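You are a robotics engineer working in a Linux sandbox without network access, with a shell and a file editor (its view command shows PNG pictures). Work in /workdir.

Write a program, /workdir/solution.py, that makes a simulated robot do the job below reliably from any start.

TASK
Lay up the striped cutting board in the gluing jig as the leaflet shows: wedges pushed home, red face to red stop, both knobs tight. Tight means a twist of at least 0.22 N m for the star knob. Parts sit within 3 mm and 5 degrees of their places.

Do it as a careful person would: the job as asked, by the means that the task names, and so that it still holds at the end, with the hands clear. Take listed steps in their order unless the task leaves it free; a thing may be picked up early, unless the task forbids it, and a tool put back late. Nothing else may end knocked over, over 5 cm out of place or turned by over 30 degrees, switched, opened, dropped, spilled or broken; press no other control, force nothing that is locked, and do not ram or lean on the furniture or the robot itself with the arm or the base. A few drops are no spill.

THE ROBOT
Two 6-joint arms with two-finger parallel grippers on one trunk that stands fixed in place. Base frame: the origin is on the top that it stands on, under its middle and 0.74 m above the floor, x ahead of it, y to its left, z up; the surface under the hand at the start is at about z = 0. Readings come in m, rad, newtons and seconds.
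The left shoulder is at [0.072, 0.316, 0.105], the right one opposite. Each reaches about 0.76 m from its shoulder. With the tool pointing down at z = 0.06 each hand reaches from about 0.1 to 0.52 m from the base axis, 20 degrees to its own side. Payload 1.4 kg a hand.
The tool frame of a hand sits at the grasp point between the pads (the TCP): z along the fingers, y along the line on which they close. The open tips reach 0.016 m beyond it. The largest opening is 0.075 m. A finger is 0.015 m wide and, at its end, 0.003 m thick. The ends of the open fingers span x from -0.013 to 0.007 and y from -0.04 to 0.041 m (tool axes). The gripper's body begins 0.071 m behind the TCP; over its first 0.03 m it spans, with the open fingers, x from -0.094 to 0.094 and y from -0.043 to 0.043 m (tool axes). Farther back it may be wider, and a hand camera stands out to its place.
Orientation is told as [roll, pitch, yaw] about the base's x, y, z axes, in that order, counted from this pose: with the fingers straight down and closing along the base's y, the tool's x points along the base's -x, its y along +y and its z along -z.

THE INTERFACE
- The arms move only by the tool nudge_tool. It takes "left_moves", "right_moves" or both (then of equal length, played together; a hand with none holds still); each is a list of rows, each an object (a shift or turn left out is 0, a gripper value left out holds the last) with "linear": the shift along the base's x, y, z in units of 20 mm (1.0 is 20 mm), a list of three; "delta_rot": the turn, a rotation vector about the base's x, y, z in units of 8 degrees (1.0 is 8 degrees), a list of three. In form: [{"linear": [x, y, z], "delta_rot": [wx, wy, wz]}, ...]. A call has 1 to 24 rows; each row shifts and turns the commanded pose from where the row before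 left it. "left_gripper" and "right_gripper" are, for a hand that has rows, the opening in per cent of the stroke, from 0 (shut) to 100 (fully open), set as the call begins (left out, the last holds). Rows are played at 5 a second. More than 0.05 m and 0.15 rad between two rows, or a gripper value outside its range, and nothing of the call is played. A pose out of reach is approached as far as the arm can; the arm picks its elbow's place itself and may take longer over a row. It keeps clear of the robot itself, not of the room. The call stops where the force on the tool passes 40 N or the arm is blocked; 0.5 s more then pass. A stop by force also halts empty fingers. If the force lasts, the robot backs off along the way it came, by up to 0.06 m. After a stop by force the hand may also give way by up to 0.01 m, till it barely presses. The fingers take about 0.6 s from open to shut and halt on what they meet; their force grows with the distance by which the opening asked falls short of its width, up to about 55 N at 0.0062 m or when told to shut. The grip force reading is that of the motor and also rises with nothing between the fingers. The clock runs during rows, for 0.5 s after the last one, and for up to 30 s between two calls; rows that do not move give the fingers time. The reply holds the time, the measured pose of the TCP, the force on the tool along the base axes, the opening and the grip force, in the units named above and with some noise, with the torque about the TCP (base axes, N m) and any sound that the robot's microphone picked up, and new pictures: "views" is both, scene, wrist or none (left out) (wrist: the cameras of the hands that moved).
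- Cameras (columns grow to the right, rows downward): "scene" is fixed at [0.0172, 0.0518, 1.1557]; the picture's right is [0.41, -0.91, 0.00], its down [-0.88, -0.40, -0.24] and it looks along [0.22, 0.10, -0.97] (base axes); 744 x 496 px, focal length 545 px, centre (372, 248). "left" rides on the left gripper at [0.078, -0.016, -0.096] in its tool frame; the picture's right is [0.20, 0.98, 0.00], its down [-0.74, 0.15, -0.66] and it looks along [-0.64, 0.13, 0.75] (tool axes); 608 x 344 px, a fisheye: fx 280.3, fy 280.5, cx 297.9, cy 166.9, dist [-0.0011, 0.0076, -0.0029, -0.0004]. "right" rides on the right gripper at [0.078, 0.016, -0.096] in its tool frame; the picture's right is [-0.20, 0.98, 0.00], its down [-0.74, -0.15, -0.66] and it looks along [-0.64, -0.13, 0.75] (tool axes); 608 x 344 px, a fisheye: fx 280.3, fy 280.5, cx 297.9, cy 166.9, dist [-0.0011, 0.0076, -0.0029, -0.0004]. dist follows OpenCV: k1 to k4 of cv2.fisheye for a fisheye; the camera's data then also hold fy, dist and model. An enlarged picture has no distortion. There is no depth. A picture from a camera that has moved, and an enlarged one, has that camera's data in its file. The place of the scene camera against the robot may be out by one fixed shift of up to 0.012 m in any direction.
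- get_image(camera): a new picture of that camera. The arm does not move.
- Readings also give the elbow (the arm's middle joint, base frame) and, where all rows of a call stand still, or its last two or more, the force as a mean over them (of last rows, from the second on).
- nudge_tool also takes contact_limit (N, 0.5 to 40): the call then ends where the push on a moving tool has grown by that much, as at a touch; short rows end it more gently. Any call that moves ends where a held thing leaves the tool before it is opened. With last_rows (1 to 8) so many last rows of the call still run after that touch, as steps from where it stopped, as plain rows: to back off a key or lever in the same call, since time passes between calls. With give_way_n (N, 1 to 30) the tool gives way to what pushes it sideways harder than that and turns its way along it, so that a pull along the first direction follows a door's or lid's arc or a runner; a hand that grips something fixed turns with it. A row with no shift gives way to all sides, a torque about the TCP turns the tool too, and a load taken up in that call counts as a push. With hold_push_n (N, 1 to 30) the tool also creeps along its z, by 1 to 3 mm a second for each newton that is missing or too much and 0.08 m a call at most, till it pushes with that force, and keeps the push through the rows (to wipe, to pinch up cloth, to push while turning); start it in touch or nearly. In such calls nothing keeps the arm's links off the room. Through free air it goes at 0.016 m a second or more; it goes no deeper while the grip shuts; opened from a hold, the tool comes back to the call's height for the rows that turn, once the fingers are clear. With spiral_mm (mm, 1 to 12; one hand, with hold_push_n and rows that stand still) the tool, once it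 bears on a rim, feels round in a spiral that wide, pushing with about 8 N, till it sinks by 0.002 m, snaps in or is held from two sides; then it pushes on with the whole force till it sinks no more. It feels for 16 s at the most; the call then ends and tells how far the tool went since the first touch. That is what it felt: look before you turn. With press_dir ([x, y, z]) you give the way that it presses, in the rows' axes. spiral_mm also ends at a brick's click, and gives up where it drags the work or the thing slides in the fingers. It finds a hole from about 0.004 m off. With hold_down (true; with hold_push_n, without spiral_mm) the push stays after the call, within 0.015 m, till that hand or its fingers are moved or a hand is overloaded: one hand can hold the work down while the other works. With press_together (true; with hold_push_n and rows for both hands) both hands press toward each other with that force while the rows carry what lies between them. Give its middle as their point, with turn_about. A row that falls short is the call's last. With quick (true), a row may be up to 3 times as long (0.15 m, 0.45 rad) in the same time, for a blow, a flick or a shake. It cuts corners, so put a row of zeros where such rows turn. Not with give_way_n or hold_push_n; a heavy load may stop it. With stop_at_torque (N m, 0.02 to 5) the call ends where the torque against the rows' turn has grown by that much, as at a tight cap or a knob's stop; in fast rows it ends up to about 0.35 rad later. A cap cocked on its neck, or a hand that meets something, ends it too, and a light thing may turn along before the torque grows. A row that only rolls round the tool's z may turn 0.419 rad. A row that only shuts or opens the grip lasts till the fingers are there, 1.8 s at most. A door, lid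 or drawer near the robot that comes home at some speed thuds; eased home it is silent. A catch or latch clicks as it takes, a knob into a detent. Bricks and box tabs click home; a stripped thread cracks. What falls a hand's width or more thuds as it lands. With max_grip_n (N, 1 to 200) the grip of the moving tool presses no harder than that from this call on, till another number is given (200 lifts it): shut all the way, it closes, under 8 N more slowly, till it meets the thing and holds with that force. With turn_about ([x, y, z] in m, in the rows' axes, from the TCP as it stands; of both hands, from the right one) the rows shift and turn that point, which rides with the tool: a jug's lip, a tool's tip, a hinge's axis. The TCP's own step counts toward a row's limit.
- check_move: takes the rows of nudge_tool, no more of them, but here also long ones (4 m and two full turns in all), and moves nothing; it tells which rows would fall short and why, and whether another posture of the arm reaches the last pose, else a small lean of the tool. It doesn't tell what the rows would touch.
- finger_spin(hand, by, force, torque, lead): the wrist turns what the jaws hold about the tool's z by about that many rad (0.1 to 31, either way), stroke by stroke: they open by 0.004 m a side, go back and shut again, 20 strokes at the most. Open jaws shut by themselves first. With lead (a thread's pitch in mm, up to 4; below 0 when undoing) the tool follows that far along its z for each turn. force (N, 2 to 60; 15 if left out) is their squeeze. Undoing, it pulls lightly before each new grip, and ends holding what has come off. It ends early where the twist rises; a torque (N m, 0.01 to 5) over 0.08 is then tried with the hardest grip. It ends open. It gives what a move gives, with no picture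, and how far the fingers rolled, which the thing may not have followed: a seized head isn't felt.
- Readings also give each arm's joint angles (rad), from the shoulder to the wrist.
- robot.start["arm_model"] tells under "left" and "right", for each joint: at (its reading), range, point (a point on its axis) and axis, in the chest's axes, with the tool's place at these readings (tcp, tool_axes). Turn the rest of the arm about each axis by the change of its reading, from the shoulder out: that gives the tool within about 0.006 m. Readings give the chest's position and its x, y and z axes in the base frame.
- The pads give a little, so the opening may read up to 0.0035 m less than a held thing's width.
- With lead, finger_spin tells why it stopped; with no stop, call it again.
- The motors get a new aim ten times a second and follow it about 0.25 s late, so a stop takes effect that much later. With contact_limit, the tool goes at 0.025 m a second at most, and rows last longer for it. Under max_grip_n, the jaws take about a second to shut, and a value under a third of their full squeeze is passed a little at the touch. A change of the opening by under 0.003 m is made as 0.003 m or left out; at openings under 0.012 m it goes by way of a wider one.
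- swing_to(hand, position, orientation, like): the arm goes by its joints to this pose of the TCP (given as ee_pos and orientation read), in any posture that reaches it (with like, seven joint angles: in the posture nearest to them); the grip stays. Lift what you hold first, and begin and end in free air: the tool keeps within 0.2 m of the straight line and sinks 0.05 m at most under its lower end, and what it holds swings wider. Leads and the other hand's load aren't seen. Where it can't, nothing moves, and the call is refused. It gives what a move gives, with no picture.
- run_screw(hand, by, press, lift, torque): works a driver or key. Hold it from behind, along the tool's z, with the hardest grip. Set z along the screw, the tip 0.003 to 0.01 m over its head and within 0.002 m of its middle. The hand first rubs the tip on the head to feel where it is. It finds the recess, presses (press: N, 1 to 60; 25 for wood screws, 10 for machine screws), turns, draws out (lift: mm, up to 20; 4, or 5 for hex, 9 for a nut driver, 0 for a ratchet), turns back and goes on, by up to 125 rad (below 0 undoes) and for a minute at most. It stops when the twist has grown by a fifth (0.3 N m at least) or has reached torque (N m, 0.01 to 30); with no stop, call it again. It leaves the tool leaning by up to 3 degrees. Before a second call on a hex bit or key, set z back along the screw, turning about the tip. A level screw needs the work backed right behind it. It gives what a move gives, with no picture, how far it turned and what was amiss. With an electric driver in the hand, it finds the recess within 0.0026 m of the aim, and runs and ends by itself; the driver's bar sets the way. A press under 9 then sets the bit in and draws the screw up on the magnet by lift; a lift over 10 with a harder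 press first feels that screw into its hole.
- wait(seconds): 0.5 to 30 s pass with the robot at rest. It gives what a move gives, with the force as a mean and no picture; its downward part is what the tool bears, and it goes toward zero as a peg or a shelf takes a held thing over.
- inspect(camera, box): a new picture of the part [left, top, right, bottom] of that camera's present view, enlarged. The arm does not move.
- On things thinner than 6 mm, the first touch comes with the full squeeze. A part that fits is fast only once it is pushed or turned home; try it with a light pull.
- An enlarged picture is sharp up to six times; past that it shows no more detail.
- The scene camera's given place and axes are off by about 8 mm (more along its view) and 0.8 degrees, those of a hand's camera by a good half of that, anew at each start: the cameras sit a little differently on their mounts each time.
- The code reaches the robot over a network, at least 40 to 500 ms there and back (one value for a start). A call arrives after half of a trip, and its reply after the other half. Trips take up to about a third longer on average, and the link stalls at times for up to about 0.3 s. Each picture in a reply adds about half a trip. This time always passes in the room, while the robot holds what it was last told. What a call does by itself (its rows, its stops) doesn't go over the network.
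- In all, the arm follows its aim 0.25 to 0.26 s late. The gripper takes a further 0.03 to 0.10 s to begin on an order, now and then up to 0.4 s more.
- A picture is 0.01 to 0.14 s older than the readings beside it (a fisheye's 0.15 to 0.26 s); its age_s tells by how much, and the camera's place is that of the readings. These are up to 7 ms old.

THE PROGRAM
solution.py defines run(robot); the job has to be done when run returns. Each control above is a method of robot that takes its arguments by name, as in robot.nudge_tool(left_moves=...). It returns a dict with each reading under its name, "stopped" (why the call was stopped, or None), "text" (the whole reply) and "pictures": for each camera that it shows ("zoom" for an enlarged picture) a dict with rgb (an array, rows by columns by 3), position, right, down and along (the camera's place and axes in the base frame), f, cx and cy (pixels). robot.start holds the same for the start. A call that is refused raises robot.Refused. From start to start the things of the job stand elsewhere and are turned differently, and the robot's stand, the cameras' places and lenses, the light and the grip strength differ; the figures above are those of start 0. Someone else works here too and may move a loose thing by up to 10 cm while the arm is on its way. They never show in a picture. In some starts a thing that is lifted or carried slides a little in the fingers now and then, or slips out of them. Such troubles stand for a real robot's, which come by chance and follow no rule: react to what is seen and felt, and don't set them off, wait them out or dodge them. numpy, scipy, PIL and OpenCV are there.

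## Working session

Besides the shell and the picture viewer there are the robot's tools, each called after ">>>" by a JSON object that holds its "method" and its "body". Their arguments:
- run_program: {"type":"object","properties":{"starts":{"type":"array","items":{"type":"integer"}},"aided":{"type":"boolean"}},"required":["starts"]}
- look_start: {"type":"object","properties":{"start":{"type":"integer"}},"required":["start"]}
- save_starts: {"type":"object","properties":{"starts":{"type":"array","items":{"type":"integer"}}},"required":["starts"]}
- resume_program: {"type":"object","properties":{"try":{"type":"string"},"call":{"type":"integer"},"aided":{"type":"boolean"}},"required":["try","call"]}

Start 0 reads:
time: 0.0
left_ee_pos: [0.2516, 0.599, 0.0996]
left_orientation: [-0.002, 0.014, 0.019]
left_contact_force: [-0.2, 0.1, -0.4]
left_moment: [-0.01, 0.02, -0.04]
left_finger_gap: 0.075
left_grasp_force: 0.0
left_joint angles: [-0.901, 0.436, 0.0, 1.395, 1.319, 1.58, -0.881]
left_elbow: [0.1421, 0.4031, 0.344]
right_ee_pos: [0.397, -0.2949, 0.1223]
right_orientation: [0.011, 0.023, -0.005]
right_contact_force: [0.2, 0.2, 0.2]
right_moment: [-0.01, -0.03, -0.02]
right_finger_gap: 0.075
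right_grasp_force: 0.0
right_joint angles: [0.009, 0.45, 0.0, 1.286, 1.428, 1.56, 0.014]
right_elbow: [0.1949, -0.299, 0.343]
chest position: [-0.0001, 0.0002, 0.105]
chest axes: [[1.0, 0.0, 0.0], [0.0, 1.0, 0.0], [0.0, 0.0, 1.0]]
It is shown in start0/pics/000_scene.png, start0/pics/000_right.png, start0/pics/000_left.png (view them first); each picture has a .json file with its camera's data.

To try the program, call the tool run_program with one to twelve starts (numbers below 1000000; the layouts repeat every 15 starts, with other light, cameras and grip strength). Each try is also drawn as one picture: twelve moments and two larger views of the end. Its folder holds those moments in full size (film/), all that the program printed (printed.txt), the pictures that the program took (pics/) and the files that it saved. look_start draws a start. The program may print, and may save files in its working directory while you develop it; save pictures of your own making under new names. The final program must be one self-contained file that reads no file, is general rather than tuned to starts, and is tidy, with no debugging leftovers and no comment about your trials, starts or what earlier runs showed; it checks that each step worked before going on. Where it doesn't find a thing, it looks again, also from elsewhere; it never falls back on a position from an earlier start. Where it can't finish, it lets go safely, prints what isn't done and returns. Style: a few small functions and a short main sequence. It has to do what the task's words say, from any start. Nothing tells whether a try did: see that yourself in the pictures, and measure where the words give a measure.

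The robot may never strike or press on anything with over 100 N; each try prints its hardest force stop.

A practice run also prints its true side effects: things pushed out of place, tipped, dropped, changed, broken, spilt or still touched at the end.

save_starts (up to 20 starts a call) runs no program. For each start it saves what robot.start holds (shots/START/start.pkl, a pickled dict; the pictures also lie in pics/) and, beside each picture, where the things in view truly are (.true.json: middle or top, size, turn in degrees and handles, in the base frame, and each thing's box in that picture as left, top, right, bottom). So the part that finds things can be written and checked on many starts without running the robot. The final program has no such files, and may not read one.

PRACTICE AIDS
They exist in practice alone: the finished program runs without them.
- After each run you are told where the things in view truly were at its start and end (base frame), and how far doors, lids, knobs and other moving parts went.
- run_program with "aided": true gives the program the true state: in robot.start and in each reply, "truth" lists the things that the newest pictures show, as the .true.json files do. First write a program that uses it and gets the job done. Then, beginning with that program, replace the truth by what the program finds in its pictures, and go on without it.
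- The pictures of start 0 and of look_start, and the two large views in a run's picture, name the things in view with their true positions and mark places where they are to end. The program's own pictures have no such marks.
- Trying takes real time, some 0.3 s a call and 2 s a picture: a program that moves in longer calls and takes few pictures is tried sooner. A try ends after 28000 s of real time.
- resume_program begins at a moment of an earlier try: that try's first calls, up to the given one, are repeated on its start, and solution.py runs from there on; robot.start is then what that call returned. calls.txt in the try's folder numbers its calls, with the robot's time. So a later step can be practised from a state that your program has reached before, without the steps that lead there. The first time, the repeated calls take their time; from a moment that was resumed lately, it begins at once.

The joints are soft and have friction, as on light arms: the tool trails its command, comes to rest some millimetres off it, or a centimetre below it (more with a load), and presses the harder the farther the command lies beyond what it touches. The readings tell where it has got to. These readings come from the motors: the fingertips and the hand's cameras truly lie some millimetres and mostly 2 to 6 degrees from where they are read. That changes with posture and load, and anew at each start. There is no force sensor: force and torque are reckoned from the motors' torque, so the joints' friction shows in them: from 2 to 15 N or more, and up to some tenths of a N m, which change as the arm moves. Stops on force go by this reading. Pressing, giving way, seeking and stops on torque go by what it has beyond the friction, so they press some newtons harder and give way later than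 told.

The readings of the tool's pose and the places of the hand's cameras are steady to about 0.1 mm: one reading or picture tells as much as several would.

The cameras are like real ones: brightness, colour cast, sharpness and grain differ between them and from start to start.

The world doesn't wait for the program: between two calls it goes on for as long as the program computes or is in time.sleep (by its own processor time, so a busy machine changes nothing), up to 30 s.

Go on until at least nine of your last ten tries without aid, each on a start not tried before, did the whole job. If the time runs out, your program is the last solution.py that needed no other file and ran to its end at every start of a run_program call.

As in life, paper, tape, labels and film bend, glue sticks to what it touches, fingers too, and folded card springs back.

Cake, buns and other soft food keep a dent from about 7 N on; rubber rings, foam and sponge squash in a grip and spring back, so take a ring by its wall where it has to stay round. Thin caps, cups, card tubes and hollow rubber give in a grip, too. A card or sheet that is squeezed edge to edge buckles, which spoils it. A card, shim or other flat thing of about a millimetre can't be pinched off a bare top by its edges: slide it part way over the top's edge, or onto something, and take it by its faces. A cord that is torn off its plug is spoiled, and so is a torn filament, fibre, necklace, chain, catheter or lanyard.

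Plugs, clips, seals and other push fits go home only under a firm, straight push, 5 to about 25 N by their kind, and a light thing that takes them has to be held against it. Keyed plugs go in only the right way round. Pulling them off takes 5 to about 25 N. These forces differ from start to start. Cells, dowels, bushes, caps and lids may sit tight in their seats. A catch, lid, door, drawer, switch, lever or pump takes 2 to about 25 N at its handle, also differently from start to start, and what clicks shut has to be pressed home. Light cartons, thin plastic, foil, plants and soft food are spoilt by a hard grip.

```bash
cd /workdir; ls -laR . | head -60; cat start0/pics/*.json; nproc; free -g; python3 -V
```

```text
.:
total 16
drwxr-xr-x  4 agent agent 4096 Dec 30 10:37 .
drwxr-xr-x 22 root  root  4096 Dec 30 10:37 ..
drwxr-xr-x  2 agent agent 4096 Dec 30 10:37 pics
drwxr-xr-x  3 agent agent 4096 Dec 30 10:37 start0

./pics:
total 8
drwxr-xr-x 2 agent agent 4096 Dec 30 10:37 .
drwxr-xr-x 4 agent agent 4096 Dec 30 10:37 ..

./start0:
total 12
drwxr-xr-x 3 agent agent 4096 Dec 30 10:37 .
drwxr-xr-x 4 agent agent 4096 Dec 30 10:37 ..
drwxr-xr-x 2 agent agent 4096 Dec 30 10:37 pics

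./start0/pics:
total 1188
drwxr-xr-x 2 agent agent   4096 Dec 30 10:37 .
drwxr-xr-x 3 agent agent   4096 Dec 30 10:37 ..
-rw-r--r-- 1 agent agent    275 Jan  1  1970 000_left.json
-rw-r--r-- 1 agent agent 311969 Jan  1  1970 000_left.png
-rw-r--r-- 1 agent agent    276 Jan  1  1970 000_right.json
-rw-r--r-- 1 agent agent 264604 Jan  1  1970 000_right.png
-rw-r--r-- 1 agent agent    195 Jan  1  1970 000_scene.json
-rw-r--r-- 1 agent agent 614341 Jan  1  1970 000_scene.png
{"position": [0.1745, 0.5806, 0.1967], "right": [-0.2211, 0.9753, 0.0006], "down": [0.7451, 0.1686, 0.6452], "along": [0.6292, 0.1432, -0.764], "f": 280.3, "cx": 297.9, "cy": 166.9, "fy": 280.5, "dist": [-0.0011, 0.0076, -0.0029, -0.0004], "model": "fisheye", "age_s": 0.198}{"position": [0.3216, -0.2792, 0.2206], "right": [0.2092, 0.9779, 0.0031], "down": [0.7536, -0.1632, 0.6368], "along": [0.6232, -0.1308, -0.771], "f": 280.3, "cx": 297.9, "cy": 166.9, "fy": 280.5, "dist": [-0.0011, 0.0076, -0.0029, -0.0004], "model": "fisheye", "age_s": 0.22}{"position": [0.0172, 0.0518, 1.1557], "right": [0.4121, -0.9111, 0.0], "down": [-0.8843, -0.4, -0.2408], "along": [0.2194, 0.0992, -0.9706], "f": 545.1, "cx": 372.0, "cy": 248.0, "age_s": 0.109}2
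               total        used        free      shared  buff/cache   available
Mem:               3           0           3           0           0           3
Swap:              0           0           0
Python 3.13.15
```

View /workdir/start0/pics/000_scene.png

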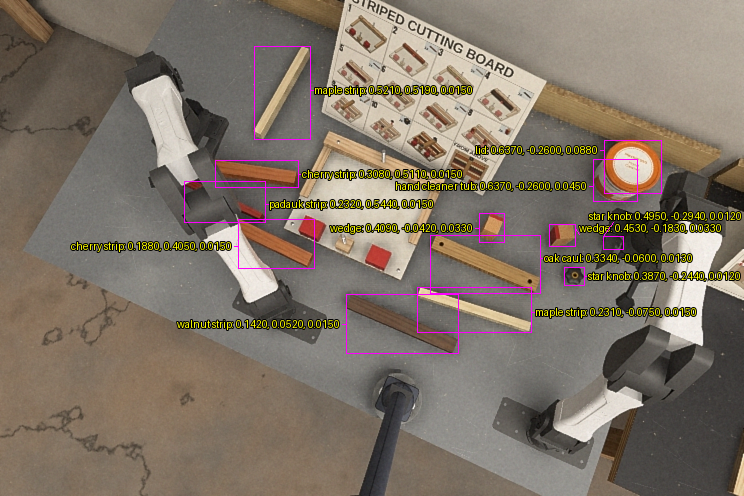

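View /workdir/start0/pics/000_right.png

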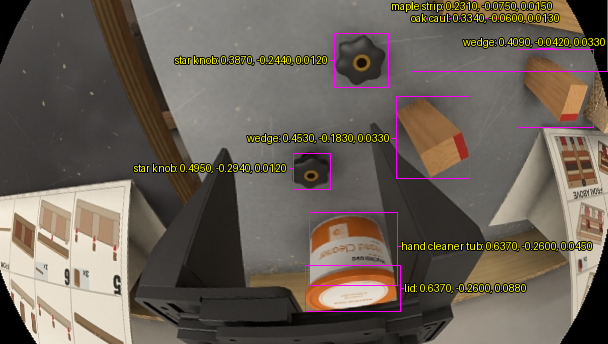

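View /workdir/start0/pics/000_left.png

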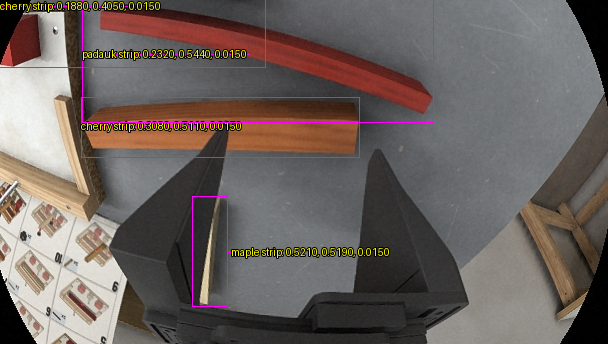

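>>> {"method": "save_starts", "body": {"starts": [0,1,2,3,4,5,6,7,8,9,10,11,12,13,14]}}

```text
shots/0: start.pkl, pics/000_scene.true.json, pics/000_right.true.json, pics/000_left.true.json
shots/1: start.pkl, pics/000_scene.true.json, pics/000_right.true.json, pics/000_left.true.json
shots/2: start.pkl, pics/000_scene.true.json, pics/000_right.true.json, pics/000_left.true.json
shots/3: start.pkl, pics/000_scene.true.json, pics/000_right.true.json, pics/000_left.true.json
shots/4: start.pkl, pics/000_scene.true.json, pics/000_right.true.json, pics/000_left.true.json
shots/5: start.pkl, pics/000_scene.true.json, pics/000_right.true.json, pics/000_left.true.json
shots/6: start.pkl, pics/000_scene.true.json, pics/000_right.true.json, pics/000_left.true.json
shots/7: start.pkl, pics/000_scene.true.json, pics/000_right.true.json, pics/000_left.true.json
shots/8: start.pkl, pics/000_scene.true.json, pics/000_right.true.json, pics/000_left.true.json
shots/9: start.pkl, pics/000_scene.true.json, pics/000_right.true.json, pics/000_left.true.json
shots/10: start.pkl, pics/000_scene.true.json, pics/000_right.true.json, pics/000_left.true.json
shots/11: start.pkl, pics/000_scene.true.json, pics/000_right.true.json, pics/000_left.true.json
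shots/12: start.pkl, pics/000_scene.true.json, pics/000_right.true.json, pics/000_left.true.json
shots/13: start.pkl, pics/000_scene.true.json, pics/000_right.true.json, pics/000_left.true.json
shots/14: start.pkl, pics/000_scene.true.json, pics/000_right.true.json, pics/000_left.true.json
```

```bash
cd /workdir; cat > solution.py <<'E'
import numpy as np
from PIL import Image
def run(robot):
    print(robot.start.keys())
    print(robot.start['text'])
    print(robot.start.get('truth'))
    print(robot.start['arm_model'])
    for i,box in enumerate([[310,0,560,200],[320,0,440,80],[400,20,550,120],[320,50,440,140],[400,90,530,200],[270,120,450,290],[280,200,420,290]]):
        r=robot.inspect(camera='scene',box=box)
        print(r.keys(), r['text'])
        p=r['pictures']['zoom']
        print({k:v for k,v in p.items() if k!='rgb'}, p['rgb'].shape)
        Image.fromarray(p['rgb']).save(f'z{i}.png')
E
```

```text
(no output)
```

>>> {"method": "run_program", "body": {"starts": [0], "aided": true}}

```text
start 0: the program ran to its end; ended at 3 s after 7 calls; force stops 0; side effects: none; picture: runs/002_start0/film.png
truly, at the start (base frame, m): cherry strip middle [0.308, 0.511, 0.015], turned -74.0 degrees; maple strip middle [0.231, -0.075, 0.015], turned 96.0 degrees; walnut strip middle [0.142, 0.052, 0.015], turned -89.0 degrees; padauk strip middle [0.232, 0.544, 0.015], turned -91.0 degrees; maple strip middle [0.521, 0.519, 0.015], turned 179.0 degrees; cherry strip middle [0.188, 0.405, 0.015], turned 88.0 degrees; wedge middle [0.453, -0.183, 0.033], turned -151.0 degrees; wedge middle [0.409, -0.042, 0.033], turned 90.0 degrees; oak caul middle [0.334, -0.06, 0.013], turned 0.0 degrees; star knob middle [0.387, -0.244, 0.012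], turned 105.0 degrees; star knob middle [0.495, -0.294, 0.012], turned -11.0 degrees; lid middle [0.637, -0.26, 0.088], turned -90.0 degrees; hand cleaner tub middle [0.637, -0.26, 0.045], turned -90.0 degrees
truly, at the end (base frame, m): cherry strip middle [0.308, 0.511, 0.015], turned -74.0 degrees; maple strip middle [0.231, -0.075, 0.015], turned 96.0 degrees; walnut strip middle [0.142, 0.052, 0.015], turned -89.0 degrees; padauk strip middle [0.232, 0.544, 0.015], turned -91.0 degrees; maple strip middle [0.521, 0.519, 0.015], turned 179.0 degrees; cherry strip middle [0.188, 0.405, 0.015], turned 88.0 degrees; wedge middle [0.453, -0.183, 0.033], turned -151.0 degrees; wedge middle [0.409, -0.042, 0.033], turned 90.0 degrees; oak caul middle [0.334, -0.06, 0.013], turned 0.0 degrees; star knob middle [0.387, -0.244, 0.012], turned 105.0 degrees; star knob middle [0.495, -0.294, 0.012], turned -11.0 degrees; lid middle [0.637, -0.26, 0.088], turned -90.0 degrees; hand cleaner tub middle [0.637, -0.26, 0.045], turned -90.0 degrees
08]), 'along': array([ 0.2194,  0.0992, -0.9706]), 'f': 1351.9, 'cx': 215.8, 'cy': 615.0, 'age_s': 0.106} (496, 744, 3)
dict_keys(['stopped', 'text', '6.20 times; it has an f, cx and cy of its own', 'truth', 'pictures']) 6.20 times; it has an f, cx and cy of its own
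{'position': array([0.0172, 0.0518, 1.1557]), 'right': array([ 0.4121, -0.9111,  0.    ]), 'down': array([-0.8843, -0.4   , -0.2408]), 'along': array([ 0.2194,  0.0992, -0.9706]), 'f': 3379.7, 'cx': 322.4, 'cy': 1537.6, 'age_s': 0.099} (496, 744, 3)
dict_keys(['stopped', 'text', '4.96 times; it has an f, cx and cy of its own', 'truth', 'pictures']) 4.96 times; it has an f, cx and cy of its own
{'position': array([0.0172, 0.0518, 1.1557]), 'right': array([ 0.4121, -0.9111,  0.    ]), 'down': array([-0.8843, -0.4   , -0.2408]), 'along': array([ 0.2194,  0.0992, -0.9706]), 'f': 2703.7, 'cx': -138.9, 'cy': 1130.9, 'age_s': 0.101} (496, 744, 3)
dict_keys(['stopped', 'text', '5.51 times; it has an f, cx and cy of its own', 'truth', 'pictures']) 5.51 times; it has an f, cx and cy of its own
{'position': array([0.0172, 0.0518, 1.1557]), 'right': array([ 0.4121, -0.9111,  0.    ]), 'down': array([-0.8843, -0.4   , -0.2408]), 'along': array([ 0.2194,  0.0992, -0.9706]), 'f': 3004.2, 'cx': 327.9, 'cy': 1091.2, 'age_s': 0.104} (496, 744, 3)
dict_keys(['stopped', 'text', '4.51 times; it has an f, cx and cy of its own', 'truth', 'pictures']) 4.51 times; it has an f, cx and cy of its own
{'position': array([0.0172, 0.0518, 1.1557]), 'right': array([ 0.4121, -0.9111,  0.    ]), 'down': array([-0.8843, -0.4   , -0.2408]), 'along': array([ 0.2194,  0.0992, -0.9706]), 'f': 2457.9, 'cx': -47.3, 'cy': 712.4, 'age_s': 0.096} (496, 744, 3)
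dict_keys(['stopped', 'text', '2.92 times; it has an f, cx and cy of its own', 'truth', 'pictures']) 2.92 times; it has an f, cx and cy of its own
{'position': array([0.0172, 0.0518, 1.1557]), 'right': array([ 0.4121, -0.9111,  0.    ]), 'down': array([-0.8843, -0.4   , -0.2408]), 'along': array([ 0.2194,  0.0992, -0.9706]), 'f': 1590.4, 'cx': 407.0, 'cy': 373.5, 'age_s': 0.079} (496, 744, 3)
dict_keys(['stopped', 'text', '5.31 times; it has an f, cx and cy of its own', 'truth', 'pictures']) 5.31 times; it has an f, cx and cy of its own
{'position': array([0.0172, 0.0518, 1.1557]), 'right': array([ 0.4121, -0.9111,  0.    ]), 'down': array([-0.8843, -0.4   , -0.2408]), 'along': array([ 0.2194,  0.0992, -0.9706]), 'f': 2896.9, 'cx': 488.9, 'cy': 263.9, 'age_s': 0.091} (496, 744, 3)
```

```bash
cd /workdir; ls -R runs | head -60; cat runs/002_start0/printed.txt | head -c 9000; cat shots/0/pics/000_scene.true.json
```

```text
runs:
002_start0

runs/002_start0:
calls.txt
film
film.png
pics
printed.txt
solution.py
z0.png
z1.png
z2.png
z3.png
z4.png
z5.png
z6.png

runs/002_start0/film:
00_0s.png
01_0s.png
02_0s.png
03_0s.png
04_0s.png
05_0s.png
06_3s.png
07_3s.png
08_3s.png
09_3s.png
10_3s.png
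11_3s.png

runs/002_start0/pics:
000_left.json
000_left.png
000_right.json
000_right.png
000_scene.json
000_scene.png
001_zoom.json
001_zoom.png
002_zoom.json
002_zoom.png
003_zoom.json
003_zoom.png
004_zoom.json
004_zoom.png
005_zoom.json
005_zoom.png
006_zoom.json
006_zoom.png
007_zoom.json
007_zoom.png
dict_keys(['stopped', 'text', 'time', 'left_ee_pos', 'left_orientation', 'left_contact_force', 'left_moment', 'left_finger_gap', 'left_grasp_force', 'left_joint angles', 'left_elbow', 'right_ee_pos', 'right_orientation', 'right_contact_force', 'right_moment', 'right_finger_gap', 'right_grasp_force', 'right_joint angles', 'right_elbow', 'chest position', 'chest axes', 'truth', 'pictures', 'arm_model'])
time: 0.0
left_ee_pos: [0.2516, 0.599, 0.0996]
left_orientation: [-0.002, 0.014, 0.019]
left_contact_force: [-0.2, 0.1, -0.4]
left_moment: [-0.01, 0.02, -0.04]
left_finger_gap: 0.075
left_grasp_force: 0.0
left_joint angles: [-0.901, 0.436, 0.0, 1.395, 1.319, 1.58, -0.881]
left_elbow: [0.1421, 0.4031, 0.344]
right_ee_pos: [0.397, -0.2949, 0.1223]
right_orientation: [0.011, 0.023, -0.005]
right_contact_force: [0.2, 0.2, 0.2]
right_moment: [-0.01, -0.03, -0.02]
right_finger_gap: 0.075
right_grasp_force: 0.0
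right_joint angles: [0.009, 0.45, 0.0, 1.286, 1.428, 1.56, 0.014]
right_elbow: [0.1949, -0.299, 0.343]
chest position: [-0.0001, 0.0002, 0.105]
chest axes: [[1.0, 0.0, 0.0], [0.0, 1.0, 0.0], [0.0, 0.0, 1.0]]
[{'name': 'cherry strip', 'centre': [0.308, 0.511, 0.015], 'size': [0.24, 0.028, 0.03], 'yaw': -74.0, 'tilt': 0, 'foot_top_z': [0.0, 0.03]}, {'name': 'maple strip', 'centre': [0.231, -0.075, 0.015], 'size': [0.24, 0.018, 0.03], 'yaw': 96.0, 'tilt': 0, 'foot_top_z': [0.0, 0.03]}, {'name': 'walnut strip', 'centre': [0.142, 0.052, 0.015], 'size': [0.24, 0.03, 0.03], 'yaw': -89.0, 'tilt': 0, 'foot_top_z': [0.0, 0.03]}, {'name': 'padauk strip', 'centre': [0.232, 0.544, 0.015], 'size': [0.24, 0.014, 0.03], 'yaw': -91.0, 'tilt': 0, 'foot_top_z': [0.0, 0.03]}, {'name': 'maple strip', 'centre': [0.521, 0.519, 0.015], 'size': [0.24, 0.018, 0.03], 'yaw': 179.0, 'tilt': 0, 'foot_top_z': [0.0, 0.03]}, {'name': 'cherry strip', 'centre': [0.188, 0.405, 0.015], 'size': [0.24, 0.028, 0.03], 'yaw': 88.0, 'tilt': 0, 'foot_top_z': [0.0, 0.03]}, {'name': 'wedge', 'centre': [0.453, -0.183, 0.033], 'size': [0.03, 0.038, 0.065], 'yaw': -151.0, 'tilt': 0, 'foot_top_z': [0.0, 0.065]}, {'name': 'wedge', 'centre': [0.409, -0.042, 0.033], 'size': [0.03, 0.038, 0.065], 'yaw': 90.0, 'tilt': 0, 'foot_top_z': [0.0, 0.065]}, {'name': 'oak caul', 'centre': [0.334, -0.06, 0.013], 'size': [0.032, 0.238, 0.025], 'yaw': 0.0, 'tilt': 0, 'foot_top_z': [0.0, 0.025]}, {'name': 'star knob', 'centre': [0.387, -0.244, 0.012], 'size': [0.038, 0.038, 0.024], 'yaw': 105.0, 'tilt': 0, 'foot_top_z': [0.0, 0.024]}, {'name': 'star knob', 'centre': [0.495, -0.294, 0.012], 'size': [0.038, 0.038, 0.024], 'yaw': -11.0, 'tilt': 0, 'foot_top_z': [0.0, 0.024]}, {'name': 'lid', 'centre': [0.637, -0.26, 0.088], 'size': [0.118,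 0.118, 0.01], 'yaw': -90.0, 'tilt': 0, 'foot_top_z': [0.084, 0.093]}, {'name': 'hand cleaner tub', 'centre': [0.637, -0.26, 0.045], 'size': [0.11, 0.11, 0.089], 'yaw': -90.0, 'tilt': 0, 'foot_top_z': [0.0, 0.089]}]
{'left': {'at': [-0.90094, 0.43581, 0.0, 1.39487, 1.32017, 1.58022, -0.88191], 'range': [[-2.58309, 3.01942], [-1.53589, 2.05949], [0.0, 0.0], [0.03491, 3.05433], [-1.53589, 1.53589], [0.03491, 3.10669], [-2.05949, 2.05949]], 'point': [[0.06, 0.3, -0.0409], [0.0724, 0.3157, 0.0], [0.0724, 0.3157, 0.0], [0.1416, 0.403, 0.2394], [0.2982, 0.6007, 0.2344], [0.3223, 0.6312, 0.16], [0.2973, 0.6002, 0.1251]], 'axis': [[0.0, 0.0, -1.0], [-0.7839, 0.6209, 0.0], [0.0, 0.0, 0.0], [-0.7839, 0.6209, 0.0], [-0.7839, 0.6209, 0.0], [0.6208, 0.7839, -0.0093], [0.0131, 0.0015, 0.9999]], 'slides': [False, False, False, False, False, False, False], 'tcp': [0.2516, 0.5991, -0.0053], 'tool_axes': [[-0.9997, -0.019, 0.0132], [-0.019, 0.9998, -0.0012], [-0.0131, -0.0015, -0.9999]]}, 'right': {'at': [0.00855, 0.45099, 0.0, 1.28596, 1.4282, 1.5605, 0.01449], 'range': [[-2.58309, 3.01942], [-1.53589, 2.05949], [0.0, 0.0], [0.03491, 3.05433], [-1.53589, 1.53589], [0.03491, 3.10669], [-2.05949, 2.05949]], 'point': [[0.06, -0.3, -0.0409], [0.08, -0.2998, 0.0], [0.08, -0.2998, 0.0], [0.195, -0.2988, 0.2376], [0.4466, -0.2967, 0.2563], [0.4843, -0.2964, 0.1814], [0.444, -0.2964, 0.1471]], 'axis': [[0.0, 0.0, 1.0], [-0.0085, 1.0, 0.0], [0.0, 0.0, 0.0], [-0.0085, 1.0, 0.0], [-0.0085, 1.0, 0.0], [-0.9997, -0.0085, 0.0234], [-0.0235, 0.0101, -0.9997]], 'slides': [False, False, False, False, False, False, False], 'tcp': [0.397, -0.2948, 0.0171], 'tool_axes': [[-0.9997, 0.006, 0.0235], [0.0062, 0.9999, 0.01], [-0.0235, 0.0101, -0.9997]]}}
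dict_keys(['stopped', 'text', '2.48 times; it has an f, cx and cy of its own', 'truth', 'pictures']) 2.48 times; it has an f, cx and cy of its own
{'position': array([0.0172, 0.0518, 1.1557]), 'right': array([ 0.4121, -0.9111,  0.    ]), 'down': array([-0.8843, -0.4   , -0.2408]), 'along': array([ 0.2194,  0.0992, -0.9706]), 'f': 1351.9, 'cx': 215.8, 'cy': 615.0, 'age_s': 0.106} (496, 744, 3)
dict_keys(['stopped', 'text', '6.20 times; it has an f, cx and cy of its own', 'truth', 'pictures']) 6.20 times; it has an f, cx and cy of its own
{'position': array([0.0172, 0.0518, 1.1557]), 'right': array([ 0.4121, -0.9111,  0.    ]), 'down': array([-0.8843, -0.4   , -0.2408]), 'along': array([ 0.2194,  0.0992, -0.9706]), 'f': 3379.7, 'cx': 322.4, 'cy': 1537.6, 'age_s': 0.099} (496, 744, 3)
dict_keys(['stopped', 'text', '4.96 times; it has an f, cx and cy of its own', 'truth', 'pictures']) 4.96 times; it has an f, cx and cy of its own
{'position': array([0.0172, 0.0518, 1.1557]), 'right': array([ 0.4121, -0.9111,  0.    ]), 'down': array([-0.8843, -0.4   , -0.2408]), 'along': array([ 0.2194,  0.0992, -0.9706]), 'f': 2703.7, 'cx': -138.9, 'cy': 1130.9, 'age_s': 0.101} (496, 744, 3)
dict_keys(['stopped', 'text', '5.51 times; it has an f, cx and cy of its own', 'truth', 'pictures']) 5.51 times; it has an f, cx and cy of its own
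{'position': array([0.0172, 0.0518, 1.1557]), 'right': array([ 0.4121, -0.9111,  0.    ]), 'down': array([-0.8843, -0.4   , -0.2408]), 'along': array([ 0.2194,  0.0992, -0.9706]), 'f': 3004.2, 'cx': 327.9, 'cy': 1091.2, 'age_s': 0.104} (496, 744, 3)
dict_keys(['stopped', 'text', '4.51 times; it has an f, cx and cy of its own', 'truth', 'pictures']) 4.51 times; it has an f, cx and cy of its own
{'position': array([0.0172, 0.0518, 1.1557]), 'right': array([ 0.4121, -0.9111,  0.    ]), 'down': array([-0.8843, -0.4   , -0.2408]), 'along': array([ 0.2194,  0.0992, -0.9706]), 'f': 2457.9, 'cx': -47.3, 'cy': 712.4, 'age_s': 0.096} (496, 744, 3)
dict_keys(['stopped', 'text', '2.92 times; it has an f, cx and cy of its own', 'truth', 'pictures']) 2.92 times; it has an f, cx and cy of its own
{'position': array([0.0172, 0.0518, 1.1557]), 'right': array([ 0.4121, -0.9111,  0.    ]), 'down': array([-0.8843, -0.4   , -0.2408]), 'along': array([ 0.2194,  0.0992, -0.9706]), 'f': 1590.4, 'cx': 407.0, 'cy': 373.5, 'age_s': 0.079} (496, 744, 3)
dict_keys(['stopped', 'text', '5.31 times; it has an f, cx and cy of its own', 'truth', 'pictures']) 5.31 times; it has an f, cx and cy of its own
{'position': array([0.0172, 0.0518, 1.1557]), 'right': array([ 0.4121, -0.9111,  0.    ]), 'down': array([-0.8843, -0.4   , -0.2408]), 'along': array([ 0.2194,  0.0992, -0.9706]), 'f': 2896.9, 'cx': 488.9, 'cy': 263.9, 'age_s': 0.091} (496, 744, 3)
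{"time_s": 0.0, "things": [{"name": "cherry strip", "centre": [0.308, 0.511, 0.015], "size": [0.24, 0.028, 0.03], "yaw": -74.0, "tilt": 0, "foot_top_z": [0.0, 0.03], "box": [215, 160, 298, 187]}, {"name": "maple strip", "centre": [0.231, -0.075, 0.015], "size": [0.24, 0.018, 0.03], "yaw": 96.0, "tilt": 0, "foot_top_z": [0.0, 0.03], "box": [417, 287, 531, 332]}, {"name": "walnut strip", "centre": [0.142, 0.052, 0.015], "size": [0.24, 0.03, 0.03], "yaw": -89.0, "tilt": 0, "foot_top_z": [0.0, 0.03], "box": [346, 294, 458, 353]}, {"name": "padauk strip", "centre": [0.232, 0.544, 0.015], "size": [0.24, 0.014, 0.03], "yaw": -91.0, "tilt": 0, "foot_top_z": [0.0, 0.03], "box": [184, 181, 265, 222]}, {"name": "maple strip", "centre": [0.521, 0.519, 0.015], "size": [0.24, 0.018, 0.03], "yaw": 179.0, "tilt": 0, "foot_top_z": [0.0, 0.03], "box": [254, 46, 310, 139]}, {"name": "cherry strip", "centre": [0.188, 0.405, 0.015], "size": [0.24, 0.028, 0.03], "yaw": 88.0, "tilt": 0, "foot_top_z": [0.0, 0.03], "box": [238, 219, 314, 268]}, {"name": "wedge", "centre": [0.453, -0.183, 0.033], "size": [0.03, 0.038, 0.065], "yaw": -151.0, "tilt": 0, "foot_top_z": [0.0, 0.065], "box": [549, 224, 575, 246]}, {"name": "wedge", "centre": [0.409, -0.042, 0.033], "size": [0.03, 0.038, 0.065], "yaw": 90.0, "tilt": 0, "foot_top_z": [0.0, 0.065], "box": [479, 213, 504, 242]}, {"name": "oak caul", "centre": [0.334, -0.06, 0.013], "size": [0.032, 0.238, 0.025], "yaw": 0.0, "tilt": 0, "foot_top_z": [0.0, 0.025], "box": [430, 235, 540, 293]}, {"name": "star knob", "centre": [0.387, -0.244, 0.012], "size": [0.038, 0.038, 0.024], "yaw": 105.0, "tilt": 0, "foot_top_z": [0.0, 0.024], "box": [564, 267, 584, 285]}, {"name": "star knob", "centre": [0.495, -0.294, 0.012], "size": [0.038, 0.038, 0.024], "yaw": -11.0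, "tilt": 0, "foot_top_z": [0.0, 0.024], "box": [603, 236, 623, 249]}, {"name": "lid", "centre": [0.637, -0.26, 0.088], "size": [0.118, 0.118, 0.01], "yaw": -90.0, "tilt": 0, "foot_top_z": [0.084, 0.093], "box": [604, 140, 661, 193]}, {"name": "hand cleaner tub", "centre": [0.637, -0.26, 0.045], "size": [0.11, 0.11, 0.089], "yaw": -90.0, "tilt": 0, "foot_top_z": [0.0, 0.089], "box": [593, 159, 637, 201]}]}
```

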